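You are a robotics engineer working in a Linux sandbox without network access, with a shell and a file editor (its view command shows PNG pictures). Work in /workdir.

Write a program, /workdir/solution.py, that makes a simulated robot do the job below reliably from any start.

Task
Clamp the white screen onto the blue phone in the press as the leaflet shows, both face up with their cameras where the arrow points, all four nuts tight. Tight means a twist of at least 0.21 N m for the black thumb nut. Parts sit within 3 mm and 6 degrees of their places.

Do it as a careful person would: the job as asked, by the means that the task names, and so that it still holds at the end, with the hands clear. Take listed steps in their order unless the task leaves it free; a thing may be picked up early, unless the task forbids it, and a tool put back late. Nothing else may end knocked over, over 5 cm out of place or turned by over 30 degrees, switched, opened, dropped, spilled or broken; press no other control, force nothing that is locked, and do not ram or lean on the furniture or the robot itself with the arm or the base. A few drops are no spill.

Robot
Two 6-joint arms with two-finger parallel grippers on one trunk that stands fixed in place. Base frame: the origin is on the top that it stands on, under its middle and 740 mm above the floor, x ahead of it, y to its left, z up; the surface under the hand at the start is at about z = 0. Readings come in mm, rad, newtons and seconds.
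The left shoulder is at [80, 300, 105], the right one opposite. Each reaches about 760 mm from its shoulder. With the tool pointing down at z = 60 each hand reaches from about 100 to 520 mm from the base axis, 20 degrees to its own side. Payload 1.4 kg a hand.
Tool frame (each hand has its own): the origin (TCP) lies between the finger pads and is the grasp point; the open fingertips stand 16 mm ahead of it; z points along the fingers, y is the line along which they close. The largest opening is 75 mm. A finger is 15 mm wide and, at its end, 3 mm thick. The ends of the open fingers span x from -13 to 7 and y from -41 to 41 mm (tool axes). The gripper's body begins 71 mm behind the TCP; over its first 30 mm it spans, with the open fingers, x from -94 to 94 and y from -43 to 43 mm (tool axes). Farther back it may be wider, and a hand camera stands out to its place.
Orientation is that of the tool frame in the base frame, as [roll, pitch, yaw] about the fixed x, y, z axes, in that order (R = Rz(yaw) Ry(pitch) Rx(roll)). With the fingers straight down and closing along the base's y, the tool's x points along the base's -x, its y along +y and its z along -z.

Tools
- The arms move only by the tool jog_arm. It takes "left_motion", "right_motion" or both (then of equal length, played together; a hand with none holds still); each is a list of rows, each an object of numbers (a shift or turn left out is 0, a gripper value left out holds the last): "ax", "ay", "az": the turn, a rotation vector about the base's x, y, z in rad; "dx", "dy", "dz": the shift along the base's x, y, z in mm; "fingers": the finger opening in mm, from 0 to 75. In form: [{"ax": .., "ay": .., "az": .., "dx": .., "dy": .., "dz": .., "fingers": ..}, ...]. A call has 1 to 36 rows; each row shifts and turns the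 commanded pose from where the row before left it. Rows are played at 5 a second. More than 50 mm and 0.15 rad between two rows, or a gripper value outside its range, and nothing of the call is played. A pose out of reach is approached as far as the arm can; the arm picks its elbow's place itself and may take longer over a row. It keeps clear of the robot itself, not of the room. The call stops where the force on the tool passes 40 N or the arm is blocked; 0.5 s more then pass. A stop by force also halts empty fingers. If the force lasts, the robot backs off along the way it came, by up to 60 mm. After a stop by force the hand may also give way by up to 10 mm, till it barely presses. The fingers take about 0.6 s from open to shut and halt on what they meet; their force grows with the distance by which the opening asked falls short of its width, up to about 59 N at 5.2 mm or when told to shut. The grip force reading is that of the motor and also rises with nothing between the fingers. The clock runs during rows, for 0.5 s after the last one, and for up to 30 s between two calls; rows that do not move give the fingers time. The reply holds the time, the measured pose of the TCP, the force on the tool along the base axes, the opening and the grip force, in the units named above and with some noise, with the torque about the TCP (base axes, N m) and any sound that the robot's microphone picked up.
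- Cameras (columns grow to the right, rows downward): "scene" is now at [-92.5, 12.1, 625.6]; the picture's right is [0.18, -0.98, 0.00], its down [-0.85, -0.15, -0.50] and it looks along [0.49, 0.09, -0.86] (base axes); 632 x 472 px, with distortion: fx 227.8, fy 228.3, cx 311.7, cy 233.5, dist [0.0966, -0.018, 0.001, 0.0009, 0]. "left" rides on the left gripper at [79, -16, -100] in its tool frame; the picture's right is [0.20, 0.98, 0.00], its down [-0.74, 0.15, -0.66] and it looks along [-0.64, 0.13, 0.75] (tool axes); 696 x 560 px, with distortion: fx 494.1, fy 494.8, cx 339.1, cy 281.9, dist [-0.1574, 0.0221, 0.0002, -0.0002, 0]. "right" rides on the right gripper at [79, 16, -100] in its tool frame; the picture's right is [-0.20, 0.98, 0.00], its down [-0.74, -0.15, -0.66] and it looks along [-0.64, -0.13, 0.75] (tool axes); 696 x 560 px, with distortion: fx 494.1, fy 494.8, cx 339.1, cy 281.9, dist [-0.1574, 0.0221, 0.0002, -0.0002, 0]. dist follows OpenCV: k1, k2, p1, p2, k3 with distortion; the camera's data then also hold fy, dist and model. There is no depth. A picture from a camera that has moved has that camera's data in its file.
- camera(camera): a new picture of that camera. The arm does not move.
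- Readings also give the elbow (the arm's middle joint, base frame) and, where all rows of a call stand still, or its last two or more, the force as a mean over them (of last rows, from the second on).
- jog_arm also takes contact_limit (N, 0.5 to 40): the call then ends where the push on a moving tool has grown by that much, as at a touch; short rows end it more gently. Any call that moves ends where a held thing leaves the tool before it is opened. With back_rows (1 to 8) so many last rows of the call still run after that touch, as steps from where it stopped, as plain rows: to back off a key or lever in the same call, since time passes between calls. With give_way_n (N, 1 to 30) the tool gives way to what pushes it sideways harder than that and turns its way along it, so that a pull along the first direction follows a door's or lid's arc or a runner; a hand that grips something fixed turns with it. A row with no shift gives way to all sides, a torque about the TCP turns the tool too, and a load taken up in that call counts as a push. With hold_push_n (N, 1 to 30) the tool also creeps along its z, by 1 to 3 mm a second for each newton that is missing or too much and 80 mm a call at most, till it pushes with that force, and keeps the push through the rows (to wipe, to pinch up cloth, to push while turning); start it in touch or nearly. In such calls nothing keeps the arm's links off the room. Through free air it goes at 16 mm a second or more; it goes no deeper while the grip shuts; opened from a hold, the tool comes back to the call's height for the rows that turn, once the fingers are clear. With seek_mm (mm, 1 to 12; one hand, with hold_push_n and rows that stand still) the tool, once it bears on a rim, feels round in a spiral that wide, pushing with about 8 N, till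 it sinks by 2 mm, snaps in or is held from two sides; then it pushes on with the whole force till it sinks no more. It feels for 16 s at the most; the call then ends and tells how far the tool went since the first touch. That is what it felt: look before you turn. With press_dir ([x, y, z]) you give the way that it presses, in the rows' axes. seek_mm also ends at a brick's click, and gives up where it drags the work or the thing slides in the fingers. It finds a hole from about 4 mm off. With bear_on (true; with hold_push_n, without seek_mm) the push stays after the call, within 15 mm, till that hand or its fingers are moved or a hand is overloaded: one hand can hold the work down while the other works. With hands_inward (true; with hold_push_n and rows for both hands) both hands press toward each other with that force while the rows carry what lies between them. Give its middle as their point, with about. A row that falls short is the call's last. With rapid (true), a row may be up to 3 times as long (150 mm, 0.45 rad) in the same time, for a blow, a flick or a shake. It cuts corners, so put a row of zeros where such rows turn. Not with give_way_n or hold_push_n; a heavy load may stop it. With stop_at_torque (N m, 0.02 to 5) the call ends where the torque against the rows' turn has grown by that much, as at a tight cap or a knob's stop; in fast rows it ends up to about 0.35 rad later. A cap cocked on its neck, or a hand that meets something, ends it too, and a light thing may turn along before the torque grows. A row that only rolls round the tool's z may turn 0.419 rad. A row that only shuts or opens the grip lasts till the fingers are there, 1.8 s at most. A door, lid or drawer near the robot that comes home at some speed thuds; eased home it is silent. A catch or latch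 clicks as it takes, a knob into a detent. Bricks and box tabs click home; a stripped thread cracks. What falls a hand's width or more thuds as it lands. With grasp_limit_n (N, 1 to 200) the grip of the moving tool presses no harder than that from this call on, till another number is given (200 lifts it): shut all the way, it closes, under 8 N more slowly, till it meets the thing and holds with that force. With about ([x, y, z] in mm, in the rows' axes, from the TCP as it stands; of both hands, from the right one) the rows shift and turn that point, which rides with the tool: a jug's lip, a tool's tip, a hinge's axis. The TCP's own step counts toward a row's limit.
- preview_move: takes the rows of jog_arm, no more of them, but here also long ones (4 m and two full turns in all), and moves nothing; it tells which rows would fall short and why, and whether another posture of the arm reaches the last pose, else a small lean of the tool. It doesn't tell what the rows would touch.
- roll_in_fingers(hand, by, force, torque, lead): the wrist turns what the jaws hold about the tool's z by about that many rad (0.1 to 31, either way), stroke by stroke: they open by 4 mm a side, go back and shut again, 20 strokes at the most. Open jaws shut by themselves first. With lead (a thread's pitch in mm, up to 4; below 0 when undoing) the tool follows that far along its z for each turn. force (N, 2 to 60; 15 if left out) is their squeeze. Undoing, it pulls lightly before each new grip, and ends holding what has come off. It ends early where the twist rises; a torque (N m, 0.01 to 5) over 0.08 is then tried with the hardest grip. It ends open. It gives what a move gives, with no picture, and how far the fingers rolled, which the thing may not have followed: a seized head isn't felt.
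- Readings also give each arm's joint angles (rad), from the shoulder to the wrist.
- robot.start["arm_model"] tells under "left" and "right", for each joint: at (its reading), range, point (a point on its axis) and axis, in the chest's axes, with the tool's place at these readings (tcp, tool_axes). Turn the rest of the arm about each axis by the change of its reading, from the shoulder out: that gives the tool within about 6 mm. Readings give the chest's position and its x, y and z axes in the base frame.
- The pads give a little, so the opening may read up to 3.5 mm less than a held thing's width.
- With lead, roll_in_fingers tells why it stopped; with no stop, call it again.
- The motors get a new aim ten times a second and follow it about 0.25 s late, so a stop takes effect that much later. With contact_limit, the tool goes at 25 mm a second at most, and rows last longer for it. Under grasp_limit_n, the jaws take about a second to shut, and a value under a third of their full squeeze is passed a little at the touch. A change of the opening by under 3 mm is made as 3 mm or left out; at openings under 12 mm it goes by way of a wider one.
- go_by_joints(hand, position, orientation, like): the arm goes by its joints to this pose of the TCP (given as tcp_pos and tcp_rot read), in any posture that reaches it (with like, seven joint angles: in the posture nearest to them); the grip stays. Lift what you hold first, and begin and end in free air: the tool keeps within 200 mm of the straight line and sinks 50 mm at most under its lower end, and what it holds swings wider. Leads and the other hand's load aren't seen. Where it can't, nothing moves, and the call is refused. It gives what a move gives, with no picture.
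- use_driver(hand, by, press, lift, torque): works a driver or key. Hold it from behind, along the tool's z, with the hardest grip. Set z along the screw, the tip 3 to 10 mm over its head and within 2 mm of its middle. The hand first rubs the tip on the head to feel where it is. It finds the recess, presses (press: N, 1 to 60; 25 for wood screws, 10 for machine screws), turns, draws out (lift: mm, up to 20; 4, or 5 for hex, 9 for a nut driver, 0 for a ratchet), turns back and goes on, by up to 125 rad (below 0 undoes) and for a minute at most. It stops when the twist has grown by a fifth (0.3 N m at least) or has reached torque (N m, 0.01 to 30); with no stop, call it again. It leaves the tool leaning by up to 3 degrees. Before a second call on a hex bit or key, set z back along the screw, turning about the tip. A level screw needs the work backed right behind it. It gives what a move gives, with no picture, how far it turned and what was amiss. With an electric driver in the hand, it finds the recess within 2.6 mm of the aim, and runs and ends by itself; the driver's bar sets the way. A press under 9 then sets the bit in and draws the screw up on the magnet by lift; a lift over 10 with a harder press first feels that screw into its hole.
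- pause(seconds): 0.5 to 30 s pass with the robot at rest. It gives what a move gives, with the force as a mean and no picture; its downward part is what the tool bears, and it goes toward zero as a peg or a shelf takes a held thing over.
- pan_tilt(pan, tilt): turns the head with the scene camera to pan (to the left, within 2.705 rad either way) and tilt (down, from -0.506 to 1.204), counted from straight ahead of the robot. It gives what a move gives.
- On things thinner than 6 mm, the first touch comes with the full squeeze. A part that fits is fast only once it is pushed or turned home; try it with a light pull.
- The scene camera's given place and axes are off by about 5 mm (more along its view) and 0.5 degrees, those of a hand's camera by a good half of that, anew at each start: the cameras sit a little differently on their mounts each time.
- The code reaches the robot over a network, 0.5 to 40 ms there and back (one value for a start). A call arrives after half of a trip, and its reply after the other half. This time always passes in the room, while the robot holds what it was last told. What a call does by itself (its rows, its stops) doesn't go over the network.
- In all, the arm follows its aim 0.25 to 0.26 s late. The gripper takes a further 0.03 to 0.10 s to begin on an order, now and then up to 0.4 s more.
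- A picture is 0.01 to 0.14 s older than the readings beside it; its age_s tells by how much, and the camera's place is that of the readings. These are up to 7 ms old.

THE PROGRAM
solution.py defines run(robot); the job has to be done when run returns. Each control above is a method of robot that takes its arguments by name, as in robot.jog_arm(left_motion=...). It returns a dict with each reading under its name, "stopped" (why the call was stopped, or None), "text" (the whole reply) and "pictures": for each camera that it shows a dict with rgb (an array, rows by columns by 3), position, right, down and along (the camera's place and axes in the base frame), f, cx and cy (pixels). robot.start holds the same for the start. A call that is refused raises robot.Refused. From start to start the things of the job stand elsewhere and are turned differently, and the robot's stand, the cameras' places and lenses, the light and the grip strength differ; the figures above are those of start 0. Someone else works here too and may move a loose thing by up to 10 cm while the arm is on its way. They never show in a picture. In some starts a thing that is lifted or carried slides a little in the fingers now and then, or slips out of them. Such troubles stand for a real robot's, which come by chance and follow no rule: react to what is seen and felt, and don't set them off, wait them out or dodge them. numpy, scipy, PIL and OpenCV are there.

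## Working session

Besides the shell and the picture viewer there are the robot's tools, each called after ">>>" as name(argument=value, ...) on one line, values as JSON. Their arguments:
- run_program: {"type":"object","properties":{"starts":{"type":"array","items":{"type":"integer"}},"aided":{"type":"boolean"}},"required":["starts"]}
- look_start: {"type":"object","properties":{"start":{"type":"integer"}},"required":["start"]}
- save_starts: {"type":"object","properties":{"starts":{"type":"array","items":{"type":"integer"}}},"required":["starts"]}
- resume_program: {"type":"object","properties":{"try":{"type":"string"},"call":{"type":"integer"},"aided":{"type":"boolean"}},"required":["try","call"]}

Start 0 reads:
clock: 0.0
left_tcp_pos: [398.7, 297.1, 131.7]
left_tcp_rot: [-3.135, 0.003, -3.138]
left_wrist_force: [-1.4, -0.6, -0.6]
left_wrist_torque: [-0.01, 0.03, -0.01]
left_finger_gap: 75.1
left_grip_force: 0.0
left_joint angles: [0.005, 0.435, 0.0, 1.265, 1.438, 1.564, 0.009]
left_elbow: [191.0, 299.1, 344.1]
right_tcp_pos: [398.3, -297.2, 131.0]
right_tcp_rot: [3.136, 0.002, 3.135]
right_wrist_force: [-0.2, -0.8, -0.5]
right_wrist_torque: [0.03, 0.01, 0.0]
right_finger_gap: 75.1
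right_grip_force: 0.0
right_joint angles: [0.003, 0.433, 0.0, 1.271, 1.435, 1.566, 0.01]
right_elbow: [190.9, -300.1, 345.1]
chest position: [0.1, 0.0, 104.9]
chest axes: [[1.0, 0.0, 0.0], [0.0, 1.0, 0.0], [0.0, 0.0, 1.0]]
head pan, tilt: [0.178, 1.045]
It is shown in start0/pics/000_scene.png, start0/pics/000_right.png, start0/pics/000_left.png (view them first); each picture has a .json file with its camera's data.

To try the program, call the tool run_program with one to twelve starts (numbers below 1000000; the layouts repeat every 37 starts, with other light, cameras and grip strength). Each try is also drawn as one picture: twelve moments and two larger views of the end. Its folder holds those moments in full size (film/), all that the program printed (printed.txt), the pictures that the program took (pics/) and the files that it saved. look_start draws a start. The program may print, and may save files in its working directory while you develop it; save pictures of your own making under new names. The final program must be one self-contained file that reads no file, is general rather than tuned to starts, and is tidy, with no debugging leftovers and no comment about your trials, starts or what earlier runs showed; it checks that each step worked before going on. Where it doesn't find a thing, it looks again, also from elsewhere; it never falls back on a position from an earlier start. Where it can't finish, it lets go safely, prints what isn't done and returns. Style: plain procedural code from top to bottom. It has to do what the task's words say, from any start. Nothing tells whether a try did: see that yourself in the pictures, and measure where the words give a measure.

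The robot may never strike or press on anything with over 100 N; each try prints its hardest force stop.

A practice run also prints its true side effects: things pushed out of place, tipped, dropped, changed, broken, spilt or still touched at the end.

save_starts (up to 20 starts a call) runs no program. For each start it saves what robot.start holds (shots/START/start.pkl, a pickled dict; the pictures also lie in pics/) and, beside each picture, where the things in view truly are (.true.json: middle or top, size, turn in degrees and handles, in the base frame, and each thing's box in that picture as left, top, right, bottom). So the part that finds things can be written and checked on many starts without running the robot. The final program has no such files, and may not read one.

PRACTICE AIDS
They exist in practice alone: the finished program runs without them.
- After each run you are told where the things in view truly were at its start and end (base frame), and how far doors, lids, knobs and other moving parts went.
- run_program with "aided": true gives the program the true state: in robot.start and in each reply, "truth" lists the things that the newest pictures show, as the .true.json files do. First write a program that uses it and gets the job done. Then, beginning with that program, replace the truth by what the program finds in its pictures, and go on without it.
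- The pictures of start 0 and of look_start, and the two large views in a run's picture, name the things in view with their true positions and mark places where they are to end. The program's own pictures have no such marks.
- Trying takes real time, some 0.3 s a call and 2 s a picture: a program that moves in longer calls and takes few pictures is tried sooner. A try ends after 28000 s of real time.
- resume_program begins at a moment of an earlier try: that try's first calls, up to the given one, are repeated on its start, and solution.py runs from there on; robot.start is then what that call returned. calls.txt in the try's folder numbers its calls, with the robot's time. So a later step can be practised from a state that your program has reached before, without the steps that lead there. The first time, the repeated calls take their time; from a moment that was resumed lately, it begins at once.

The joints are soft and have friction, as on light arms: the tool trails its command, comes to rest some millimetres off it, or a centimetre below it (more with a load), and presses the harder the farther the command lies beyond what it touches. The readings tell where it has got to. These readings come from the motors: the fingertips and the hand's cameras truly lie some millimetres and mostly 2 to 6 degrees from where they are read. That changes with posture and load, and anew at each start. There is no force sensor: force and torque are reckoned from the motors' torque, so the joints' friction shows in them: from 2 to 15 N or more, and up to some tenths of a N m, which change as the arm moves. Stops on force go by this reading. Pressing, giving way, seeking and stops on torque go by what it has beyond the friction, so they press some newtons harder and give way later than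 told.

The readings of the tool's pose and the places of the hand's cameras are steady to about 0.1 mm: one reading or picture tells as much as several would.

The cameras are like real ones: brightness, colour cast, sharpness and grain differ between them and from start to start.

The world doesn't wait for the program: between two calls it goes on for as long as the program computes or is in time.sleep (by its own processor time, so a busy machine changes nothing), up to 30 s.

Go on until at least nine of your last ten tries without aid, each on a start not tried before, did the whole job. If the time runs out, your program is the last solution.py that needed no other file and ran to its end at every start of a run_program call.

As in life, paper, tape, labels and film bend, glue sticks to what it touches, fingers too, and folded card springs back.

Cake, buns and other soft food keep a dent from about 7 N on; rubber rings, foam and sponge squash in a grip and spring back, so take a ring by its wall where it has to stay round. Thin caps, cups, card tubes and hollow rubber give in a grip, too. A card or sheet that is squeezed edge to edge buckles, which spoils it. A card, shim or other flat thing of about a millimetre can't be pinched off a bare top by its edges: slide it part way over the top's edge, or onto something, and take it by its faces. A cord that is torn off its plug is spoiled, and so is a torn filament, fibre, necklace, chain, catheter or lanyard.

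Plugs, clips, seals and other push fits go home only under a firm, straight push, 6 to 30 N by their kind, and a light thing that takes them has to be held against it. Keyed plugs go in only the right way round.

```bash
cd /workdir; ls -laR . | head -50; cat start0/pics/*.json; nproc; free -g; python3 -c "import cv2, numpy, scipy; print(cv2.__version__, numpy.__version__, scipy.__version__)"
```

```text
.:
total 16
drwxr-xr-x  4 agent agent 4096 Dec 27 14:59 .
drwxr-xr-x 22 root  root  4096 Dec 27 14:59 ..
drwxr-xr-x  2 agent agent 4096 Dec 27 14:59 pics
drwxr-xr-x  3 agent agent 4096 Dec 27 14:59 start0

./pics:
total 8
drwxr-xr-x 2 agent agent 4096 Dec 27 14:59 .
drwxr-xr-x 4 agent agent 4096 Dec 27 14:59 ..

./start0:
total 12
drwxr-xr-x 3 agent agent 4096 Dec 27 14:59 .
drwxr-xr-x 4 agent agent 4096 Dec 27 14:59 ..
drwxr-xr-x 2 agent agent 4096 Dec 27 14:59 pics

./start0/pics:
total 1500
drwxr-xr-x 2 agent agent   4096 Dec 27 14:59 .
drwxr-xr-x 3 agent agent   4096 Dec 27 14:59 ..
-rw-r--r-- 1 agent agent    273 Jan  1  1970 000_left.json
-rw-r--r-- 1 agent agent 528665 Jan  1  1970 000_left.png
-rw-r--r-- 1 agent agent    276 Jan  1  1970 000_right.json
-rw-r--r-- 1 agent agent 527305 Jan  1  1970 000_right.png
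-rw-r--r-- 1 agent agent    268 Jan  1  1970 000_scene.json
-rw-r--r-- 1 agent agent 451364 Jan  1  1970 000_scene.png
{"position": [319.5, 280.4, 230.5], "right": [-0.2061, 0.9785, -0.0071], "down": [0.7368, 0.1599, 0.6569], "along": [0.6439, 0.1302, -0.754], "f": 494.1, "cx": 339.1, "cy": 281.9, "fy": 494.8, "dist": [-0.1574, 0.0221, 0.0002, -0.0002, 0], "model": "radial", "age_s": 0.04}{"position": [320.1, -281.1, 230.6], "right": [0.2095, 0.9778, 0.0054], "down": [0.7371, -0.1615, 0.6561], "along": [0.6424, -0.1335, -0.7547], "f": 494.1, "cx": 339.1, "cy": 281.9, "fy": 494.8, "dist": [-0.1574, 0.0221, 0.0002, -0.0002, 0], "model": "radial", "age_s": 0.021}{"position": [-92.5, 12.1, 625.6], "right": [0.1769, -0.9842, 0.0], "down": [-0.8513, -0.153, -0.5018], "along": [0.4939, 0.0888, -0.865], "f": 227.8, "cx": 311.7, "cy": 233.5, "fy": 228.3, "dist": [0.0966, -0.018, 0.001, 0.0009, 0], "model": "radial", "age_s": 0.028}2
               total        used        free      shared  buff/cache   available
Mem:               3           0           3           0           0           3
Swap:              0           0           0
4.12.0 2.3.5 1.16.1
```

View /workdir/start0/pics/000_scene.png

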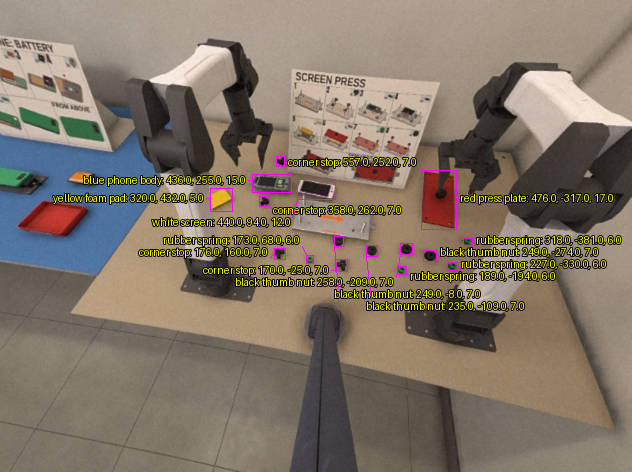

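View /workdir/start0/pics/000_right.png

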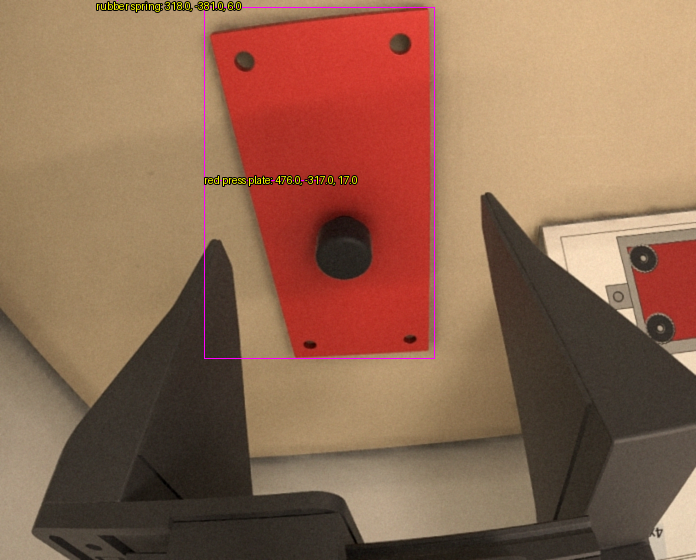

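View /workdir/start0/pics/000_left.png

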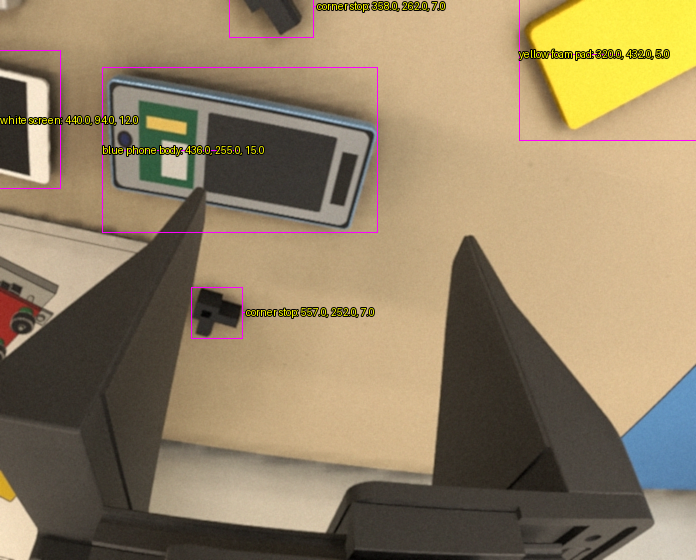

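>>> save_starts(starts=[0,1,2,3,4,5,6,7,8,9,10,11,12,13,14,15,16,17,18,19])

```text
shots/0: start.pkl, pics/000_scene.true.json, pics/000_right.true.json, pics/000_left.true.json
shots/1: start.pkl, pics/000_scene.true.json, pics/000_right.true.json, pics/000_left.true.json
shots/2: start.pkl, pics/000_scene.true.json, pics/000_right.true.json, pics/000_left.true.json
shots/3: start.pkl, pics/000_scene.true.json, pics/000_right.true.json, pics/000_left.true.json
shots/4: start.pkl, pics/000_scene.true.json, pics/000_right.true.json, pics/000_left.true.json
shots/5: start.pkl, pics/000_scene.true.json, pics/000_right.true.json, pics/000_left.true.json
shots/6: start.pkl, pics/000_scene.true.json, pics/000_right.true.json, pics/000_left.true.json
shots/7: start.pkl, pics/000_scene.true.json, pics/000_right.true.json, pics/000_left.true.json
shots/8: start.pkl, pics/000_scene.true.json, pics/000_right.true.json, pics/000_left.true.json
shots/9: start.pkl, pics/000_scene.true.json, pics/000_right.true.json, pics/000_left.true.json
shots/10: start.pkl, pics/000_scene.true.json, pics/000_right.true.json, pics/000_left.true.json
shots/11: start.pkl, pics/000_scene.true.json, pics/000_right.true.json, pics/000_left.true.json
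shots/12: start.pkl, pics/000_scene.true.json, pics/000_right.true.json, pics/000_left.true.json
shots/13: start.pkl, pics/000_scene.true.json, pics/000_right.true.json, pics/000_left.true.json
shots/14: start.pkl, pics/000_scene.true.json, pics/000_right.true.json, pics/000_left.true.json
shots/15: start.pkl, pics/000_scene.true.json, pics/000_right.true.json, pics/000_left.true.json
shots/16: start.pkl, pics/000_scene.true.json, pics/000_right.true.json, pics/000_left.true.json
shots/17: start.pkl, pics/000_scene.true.json, pics/000_right.true.json, pics/000_left.true.json
shots/18: start.pkl, pics/000_scene.true.json, pics/000_right.true.json, pics/000_left.true.json
shots/19: start.pkl, pics/000_scene.true.json, pics/000_right.true.json, pics/000_left.true.json
```

>>> look_start(start=1)

```text
clock: 0.0
left_tcp_pos: [398.2, 297.2, 137.1]
left_tcp_rot: [-3.137, 0.002, -3.138]
left_wrist_force: [0.0, -0.3, -0.2]
left_wrist_torque: [-0.03, 0.02, 0.01]
left_finger_gap: 75.2
left_grip_force: 0.1
left_joint angles: [0.003, 0.436, 0.0, 1.243, 1.461, 1.566, 0.009]
left_elbow: [192.0, 299.0, 343.9]
right_tcp_pos: [397.1, -297.8, 129.4]
right_tcp_rot: [3.138, -0.011, 3.136]
right_wrist_force: [1.0, -0.1, 0.6]
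right_wrist_torque: [0.03, 0.0, 0.02]
right_finger_gap: 75.2
right_grip_force: 0.0
right_joint angles: [0.003, 0.44, 0.0, 1.269, 1.443, 1.567, 0.009]
right_elbow: [193.0, -299.2, 344.1]
chest position: [0.0, 0.0, 105.0]
chest axes: [[1.0, 0.0, 0.0], [0.0, 1.0, 0.0], [0.0, 0.0, 1.0]]
head pan, tilt: [-0.072, 1.059]
pictures: runs/002_start1/pics/000_scene.png, runs/002_start1/pics/000_right.png, runs/002_start1/pics/000_left.png
```

```bash
cd /workdir; ls shots/0 shots/0/pics; cat shots/0/pics/000_scene.true.json; echo; python3 -c "
import pickle
d=pickle.load(open('shots/0/start.pkl','rb'))
for k,v in d.items():
    if k=='pictures':
        for c,p in v.items(): print(c,{a:(b if a!='rgb' else b.shape) for a,b in p.items()})
    else: print(k,v)
"
```

```text
shots/0:
pics
start.pkl

shots/0/pics:
000_left.json
000_left.png
000_left.true.json
000_right.json
000_right.png
000_right.true.json
000_scene.json
000_scene.png
000_scene.true.json
{"time_s": 0.0, "things": [{"name": "corner stop", "centre": [557.0, 252.0, 7.0], "size": [29.0, 29.0, 14.0], "yaw": 171.0, "tilt": 0, "foot_top_z": [0.0, 14.0], "box": [276, 156, 284, 166]}, {"name": "corner stop", "centre": [176.0, 160.0, 7.0], "size": [29.0, 29.0, 14.0], "yaw": 20.0, "tilt": 0, "foot_top_z": [0.0, 14.0], "box": [274, 248, 285, 259]}, {"name": "corner stop", "centre": [358.0, 262.0, 7.0], "size": [29.0, 29.0, 14.0], "yaw": -137.0, "tilt": 0, "foot_top_z": [0.0, 14.0], "box": [259, 196, 269, 206]}, {"name": "corner stop", "centre": [170.0, -25.0, 7.0], "size": [29.0, 29.0, 14.0], "yaw": -74.0, "tilt": 0, "foot_top_z": [0.0, 14.0], "box": [335, 259, 347, 271]}, {"name": "blue phone body", "centre": [436.0, 255.0, 15.0], "size": [126.0, 59.0, 8.0], "yaw": -89.0, "tilt": 0, "foot_top_z": [11.0, 19.0], "box": [252, 174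, 291, 192]}, {"name": "white screen", "centre": [440.0, 94.0, 12.0], "size": [126.0, 59.0, 2.0], "yaw": -95.0, "tilt": 0, "foot_top_z": [11.0, 13.0], "box": [297, 179, 335, 199]}, {"name": "yellow foam pad", "centre": [320.0, 432.0, 5.0], "size": [124.0, 57.0, 10.0], "yaw": -42.0, "tilt": 0, "foot_top_z": [0.0, 10.0], "box": [210, 188, 232, 211]}, {"name": "red press plate", "centre": [476.0, -317.0, 17.0], "size": [224.0, 96.0, 34.0], "yaw": -5.0, "tilt": 0, "foot_top_z": [0.0, 34.0], "box": [421, 170, 456, 229]}, {"name": "rubber spring", "centre": [173.0, 68.0, 6.0], "size": [19.0, 19.0, 12.0], "yaw": 103.0, "tilt": 0, "foot_top_z": [0.0, 12.0], "box": [306, 255, 313, 263]}, {"name": "rubber spring", "centre": [227.0, -330.0, 6.0], "size": [19.0, 19.0, 12.0], "yaw": -16.0, "tilt": 0, "foot_top_z": [0.0, 12.0], "box": [447, 262, 457, 270]}, {"name": "rubber spring", "centre": [318.0, -381.0, 6.0], "size": [19.0, 19.0, 12.0], "yaw": 92.0, "tilt": 0, "foot_top_z": [0.0, 12.0], "box": [463, 238, 472, 245]}, {"name": "rubber spring", "centre": [189.0, -194.0, 6.0], "size": [19.0, 19.0, 12.0], "yaw": 2.0, "tilt": 0, "foot_top_z": [0.0, 12.0], "box": [397, 266, 406, 274]}, {"name": "black thumb nut", "centre": [258.0, -209.0, 7.0], "size": [30.0, 30.0, 13.0], "yaw": -111.0, "tilt": 0, "foot_top_z": [0.0, 13.0], "box": [400, 243, 412, 254]}, {"name": "black thumb nut", "centre": [249.0, -8.0, 7.0], "size": [30.0, 30.0, 13.0], "yaw": 90.0, "tilt": 0, "foot_top_z": [0.0, 13.0], "box": [334, 236, 343, 246]}, {"name": "black thumb nut", "centre": [235.0, -109.0, 7.0], "size": [30.0, 30.0, 13.0], "yaw": -70.0, "tilt": 0, "foot_top_z": [0.0, 13.0], "box": [366, 245, 377, 256]}, {"name": "black thumb nut", "centre": [249.0, -274.0, 7.0], "size": [30.0, 30.0, 13.0], "yaw": 168.0, "tilt":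 0, "foot_top_z": [0.0, 13.0], "box": [423, 250, 436, 261]}]}
stopped None
text clock: 0.0
left_tcp_pos: [398.7, 297.1, 131.7]
left_tcp_rot: [-3.135, 0.003, -3.138]
left_wrist_force: [-1.4, -0.6, -0.6]
left_wrist_torque: [-0.01, 0.03, -0.01]
left_finger_gap: 75.1
left_grip_force: 0.0
left_joint angles: [0.005, 0.435, 0.0, 1.265, 1.438, 1.564, 0.009]
left_elbow: [191.0, 299.1, 344.1]
right_tcp_pos: [398.3, -297.2, 131.0]
right_tcp_rot: [3.136, 0.002, 3.135]
right_wrist_force: [-0.2, -0.8, -0.5]
right_wrist_torque: [0.03, 0.01, 0.0]
right_finger_gap: 75.1
right_grip_force: 0.0
right_joint angles: [0.003, 0.433, 0.0, 1.271, 1.435, 1.566, 0.01]
right_elbow: [190.9, -300.1, 345.1]
chest position: [0.1, 0.0, 104.9]
chest axes: [[1.0, 0.0, 0.0], [0.0, 1.0, 0.0], [0.0, 0.0, 1.0]]
head pan, tilt: [0.178, 1.045]
clock 0.0
left_tcp_pos [398.7, 297.1, 131.7]
left_tcp_rot [-3.135, 0.003, -3.138]
left_wrist_force [-1.4, -0.6, -0.6]
left_wrist_torque [-0.01, 0.03, -0.01]
left_finger_gap 75.1
left_grip_force 0.0
left_joint angles [0.005, 0.435, 0.0, 1.265, 1.438, 1.564, 0.009]
left_elbow [191.0, 299.1, 344.1]
right_tcp_pos [398.3, -297.2, 131.0]
right_tcp_rot [3.136, 0.002, 3.135]
right_wrist_force [-0.2, -0.8, -0.5]
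right_wrist_torque [0.03, 0.01, 0.0]
right_finger_gap 75.1
right_grip_force 0.0
right_joint angles [0.003, 0.433, 0.0, 1.271, 1.435, 1.566, 0.01]
right_elbow [190.9, -300.1, 345.1]
chest position [0.1, 0.0, 104.9]
chest axes [[1.0, 0.0, 0.0], [0.0, 1.0, 0.0], [0.0, 0.0, 1.0]]
head pan, tilt [0.178, 1.045]
scene {'position': array([-92.5,  12.1, 625.6]), 'right': array([ 0.1769, -0.9842,  0.    ]), 'down': array([-0.8513, -0.153 , -0.5018]), 'along': array([ 0.4939,  0.0888, -0.865 ]), 'f': 227.8, 'cx': 311.7, 'cy': 233.5, 'fy': 228.3, 'dist': array([ 0.0966, -0.018 ,  0.001 ,  0.0009,  0.    ]), 'model': 'radial', 'age_s': 0.028, 'rgb': (472, 632, 3)}
right {'position': array([ 320.1, -281.1,  230.6]), 'right': array([0.2095, 0.9778, 0.0054]), 'down': array([ 0.7371, -0.1615,  0.6561]), 'along': array([ 0.6424, -0.1335, -0.7547]), 'f': 494.1, 'cx': 339.1, 'cy': 281.9, 'fy': 494.8, 'dist': array([-0.1574,  0.0221,  0.0002, -0.0002,  0.    ]), 'model': 'radial', 'age_s': 0.021, 'rgb': (560, 696, 3)}
left {'position': array([319.5, 280.4, 230.5]), 'right': array([-0.2061,  0.9785, -0.0071]), 'down': array([0.7368, 0.1599, 0.6569]), 'along': array([ 0.6439,  0.1302, -0.754 ]), 'f': 494.1, 'cx': 339.1, 'cy': 281.9, 'fy': 494.8, 'dist': array([-0.1574,  0.0221,  0.0002, -0.0002,  0.    ]), 'model': 'radial', 'age_s': 0.04, 'rgb': (560, 696, 3)}
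arm_model {'left': {'at': [0.00489, 0.43476, 0.0, 1.26589, 1.43745, 1.56416, 0.00838], 'range': [[-2.58309, 3.01942], [-1.53589, 2.05949], [0.0, 0.0], [0.03491, 3.05433], [-1.53589, 1.53589], [0.03491, 3.10669], [-2.05949, 2.05949]], 'point': [[60.0, 300.0, -40.9], [80.0, 299.9, 0.0], [80.0, 299.9, 0.0], [191.2, 299.3, 239.5], [441.9, 298.1, 267.3], [481.6, 297.9, 193.4], [442.3, 297.9, 158.0]], 'axis': [[0.0, 0.0, -1.0], [0.0049, 1.0, 0.0], [0.0, 0.0, 0.0], [0.0049, 1.0, 0.0], [0.0049, 1.0, 0.0], [1.0, -0.0049, 0.0035], [-0.0035, 0.0067, 1.0]], 'slides': [False, False, False, False, False, False, False], 'tcp': [398.7, 296.9, 26.8], 'tool_axes': [[-1.0, -0.0035, -0.0034], [-0.0035, 1.0, -0.0067], [0.0035, -0.0067, -1.0]]}, 'right': {'at': [0.00332, 0.43354, 0.0, 1.27112, 1.43484, 1.56539, 0.0096], 'range': [[-2.58309, 3.01942], [-1.53589, 2.05949], [0.0, 0.0], [0.03491, 3.05433], [-1.53589, 1.53589], [0.03491, 3.10669], [-2.05949, 2.05949]], 'point': [[60.0, -300.0, -40.9], [80.0, -299.9, 0.0], [80.0, -299.9, 0.0], [190.9, -299.5, 239.6], [441.7, -298.7, 266.4], [481.4, -298.6, 192.4], [441.9, -298.5, 157.1]], 'axis': [[0.0, 0.0, 1.0], [-0.0034, 1.0, 0.0], [0.0, 0.0, 0.0], [-0.0034, 1.0, 0.0], [-0.0034, 1.0, 0.0], [-1.0, -0.0034, -0.002], [0.002, 0.0054, -1.0]], 'slides': [False, False, False, False, False, False, False], 'tcp': [398.2, -297.5, 26.0], 'tool_axes': [[-1.0, 0.0063, -0.002], [0.0063, 1.0, 0.0054], [0.002, 0.0054, -1.0]]}}
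```

View /workdir/runs/002_start1/pics/000_scene.png

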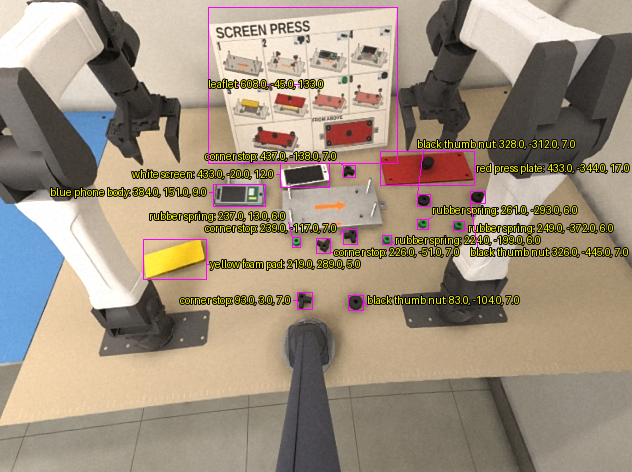

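```bash
cd /workdir; mkdir -p v; cat > mont.py <<'E'
import pickle,cv2,numpy as np,sys
def load(s): return pickle.load(open(f'shots/{s}/start.pkl','rb'))
if __name__=='__main__':
  for g in range(5):
    ims=[]
    for s in range(g*4,g*4+4):
        d=load(s); p=d['pictures']['scene']; im=p['rgb'][:,:,::-1].copy()
        print(s,im.shape,p['position'],p['f'],p['dist'],d['head pan, tilt'],d['pictures']['left']['f'],d['pictures']['left']['rgb'].shape,d['left_tcp_pos'],d['right_tcp_pos'],d['arm_model']['left']['point'][1])
        im=cv2.resize(im,(948,708),interpolation=cv2.INTER_CUBIC)
        cv2.putText(im,str(s),(10,30),0,1,(0,255,255),2)
        ims.append(im)
    cv2.imwrite(f'v/m{g}.png',np.vstack([np.hstack(ims[:2]),np.hstack(ims[2:])]))
E
python3 mont.py
```

```text
0 (472, 632, 3) [-92.5  12.1 625.6] 227.8 [ 0.0966 -0.018   0.001   0.0009  0.    ] [0.178, 1.045] 494.1 (560, 696, 3) [398.7, 297.1, 131.7] [398.3, -297.2, 131.0] [80.0, 299.9, 0.0]
1 (472, 632, 3) [-92.6  -4.8 624.7] 294.8 [ 0.0966 -0.018   0.001   0.0009  0.    ] [-0.072, 1.059] 494.1 (560, 696, 3) [398.2, 297.2, 137.1] [397.1, -297.8, 129.4] [80.0, 299.9, 0.0]
2 (472, 632, 3) [-88.7   6.3 628.7] 239.2 [ 0.0966 -0.018   0.001   0.0009  0.    ] [0.089, 1.0] 494.1 (560, 696, 3) [397.2, 297.2, 134.2] [397.0, -297.5, 131.8] [80.0, 299.9, 0.0]
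3 (472, 632, 3) [-92.    0.9 625.1] 309.0 [ 0.0966 -0.018   0.001   0.0009  0.    ] [0.012, 1.052] 494.1 (560, 696, 3) [398.6, 297.0, 131.2] [399.8, -297.0, 130.8] [80.0, 299.9, 0.0]
4 (472, 632, 3) [-95.5  -6.7 622.1] 262.0 [ 0.0966 -0.018   0.001   0.0009  0.    ] [-0.103, 1.098] 494.1 (560, 696, 3) [301.1, 242.1, 134.5] [397.1, -297.2, 132.1] [79.6, 296.0, 0.0]
5 (472, 632, 3) [-90.8  11.4 627.3] 253.1 [ 0.0966 -0.018   0.001   0.0009  0.    ] [0.164, 1.023] 494.1 (560, 696, 3) [398.3, 296.9, 132.0] [398.6, -297.6, 131.0] [80.0, 299.9, 0.0]
6 (472, 632, 3) [-90.1   8.1 627.5] 230.2 [ 0.0966 -0.018   0.001   0.0009  0.    ] [0.115, 1.018] 494.1 (560, 696, 3) [398.4, 297.1, 132.2] [398.6, -298.0, 131.2] [80.0, 299.9, 0.0]
7 (472, 632, 3) [-91.5  10.5 626.4] 237.3 [ 0.0966 -0.018   0.001   0.0009  0.    ] [0.152, 1.033] 494.1 (560, 696, 3) [397.9, 297.4, 132.1] [398.8, -297.2, 130.8] [80.0, 299.9, 0.0]
8 (472, 632, 3) [-91.1 -11.3 626.9] 268.7 [ 0.0966 -0.018   0.001   0.0009  0.    ] [-0.162, 1.026] 494.1 (560, 696, 3) [398.0, 297.7, 128.7] [172.3, -533.0, 131.4] [80.0, 299.9, 0.0]
9 (472, 632, 3) [-87.7  -9.1 630.3] 308.7 [ 0.0966 -0.018   0.001   0.0009  0.    ] [-0.126, 0.979] 494.1 (560, 696, 3) [400.0, 297.3, 118.0] [397.3, -297.6, 131.0] [80.0, 299.9, 0.0]
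10 (472, 632, 3) [-104.4  -26.2  619.2] 232.5 [ 0.0966 -0.018   0.001   0.0009  0.    ] [-0.44, 1.145] 494.1 (560, 696, 3) [306.7, 297.6, 138.2] [399.8, -297.4, 130.7] [80.0, 299.9, 0.0]
11 (472, 632, 3) [-91.3  13.1 627.1] 258.2 [ 0.0966 -0.018   0.001   0.0009  0.    ] [0.188, 1.025] 494.1 (560, 696, 3) [399.0, 297.5, 124.4] [398.8, -297.3, 130.8] [80.0, 299.9, 0.0]
12 (472, 632, 3) [-90.2 -15.6 628.8] 258.1 [ 0.0966 -0.018   0.001   0.0009  0.    ] [-0.22, 1.0] 494.1 (560, 696, 3) [400.1, 297.6, 108.6] [397.4, -297.6, 131.9] [80.0, 299.9, 0.0]
13 (472, 632, 3) [-92.5 -14.  626. ] 308.6 [ 0.0966 -0.018   0.001   0.0009  0.    ] [-0.204, 1.038] 494.1 (560, 696, 3) [398.8, 297.5, 132.5] [399.3, -297.8, 131.0] [80.0, 299.9, 0.0]
14 (472, 632, 3) [-96.6 -14.3 622.1] 252.8 [ 0.0966 -0.018   0.001   0.0009  0.    ] [-0.222, 1.098] 494.1 (560, 696, 3) [306.9, 297.1, 131.5] [399.1, -297.8, 131.1] [80.0, 299.9, 0.0]
15 (472, 632, 3) [-92.2  -9.1 625.5] 221.8 [ 0.0966 -0.018   0.001   0.0009  0.    ] [-0.134, 1.047] 494.1 (560, 696, 3) [397.0, 297.7, 132.9] [399.2, -297.9, 130.9] [80.0, 299.9, 0.0]
16 (472, 632, 3) [-94.4 -12.7 623.9] 244.8 [ 0.0966 -0.018   0.001   0.0009  0.    ] [-0.192, 1.07] 494.1 (560, 696, 3) [398.1, 297.2, 131.7] [398.7, -297.7, 131.0] [80.0, 299.9, 0.0]
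17 (472, 632, 3) [-86.5 -18.6 633.7] 293.6 [ 0.0966 -0.018   0.001   0.0009  0.    ] [-0.248, 0.934] 494.1 (560, 696, 3) [398.7, 297.3, 131.4] [399.2, -297.3, 130.6] [80.0, 299.9, 0.0]
18 (472, 632, 3) [-86.5  -7.2 631.4] 299.5 [ 0.0966 -0.018   0.001   0.0009  0.    ] [-0.098, 0.965] 494.1 (560, 696, 3) [397.9, 297.0, 132.2] [399.5, -297.7, 130.6] [80.0, 299.9, 0.0]
19 (472, 632, 3) [-94.3 -14.7 624.4] 303.2 [ 0.0966 -0.018   0.001   0.0009  0.    ] [-0.22, 1.063] 494.1 (560, 696, 3) [307.3, 297.6, 131.6] [399.6, -297.4, 130.7] [80.0, 299.9, 0.0]
```

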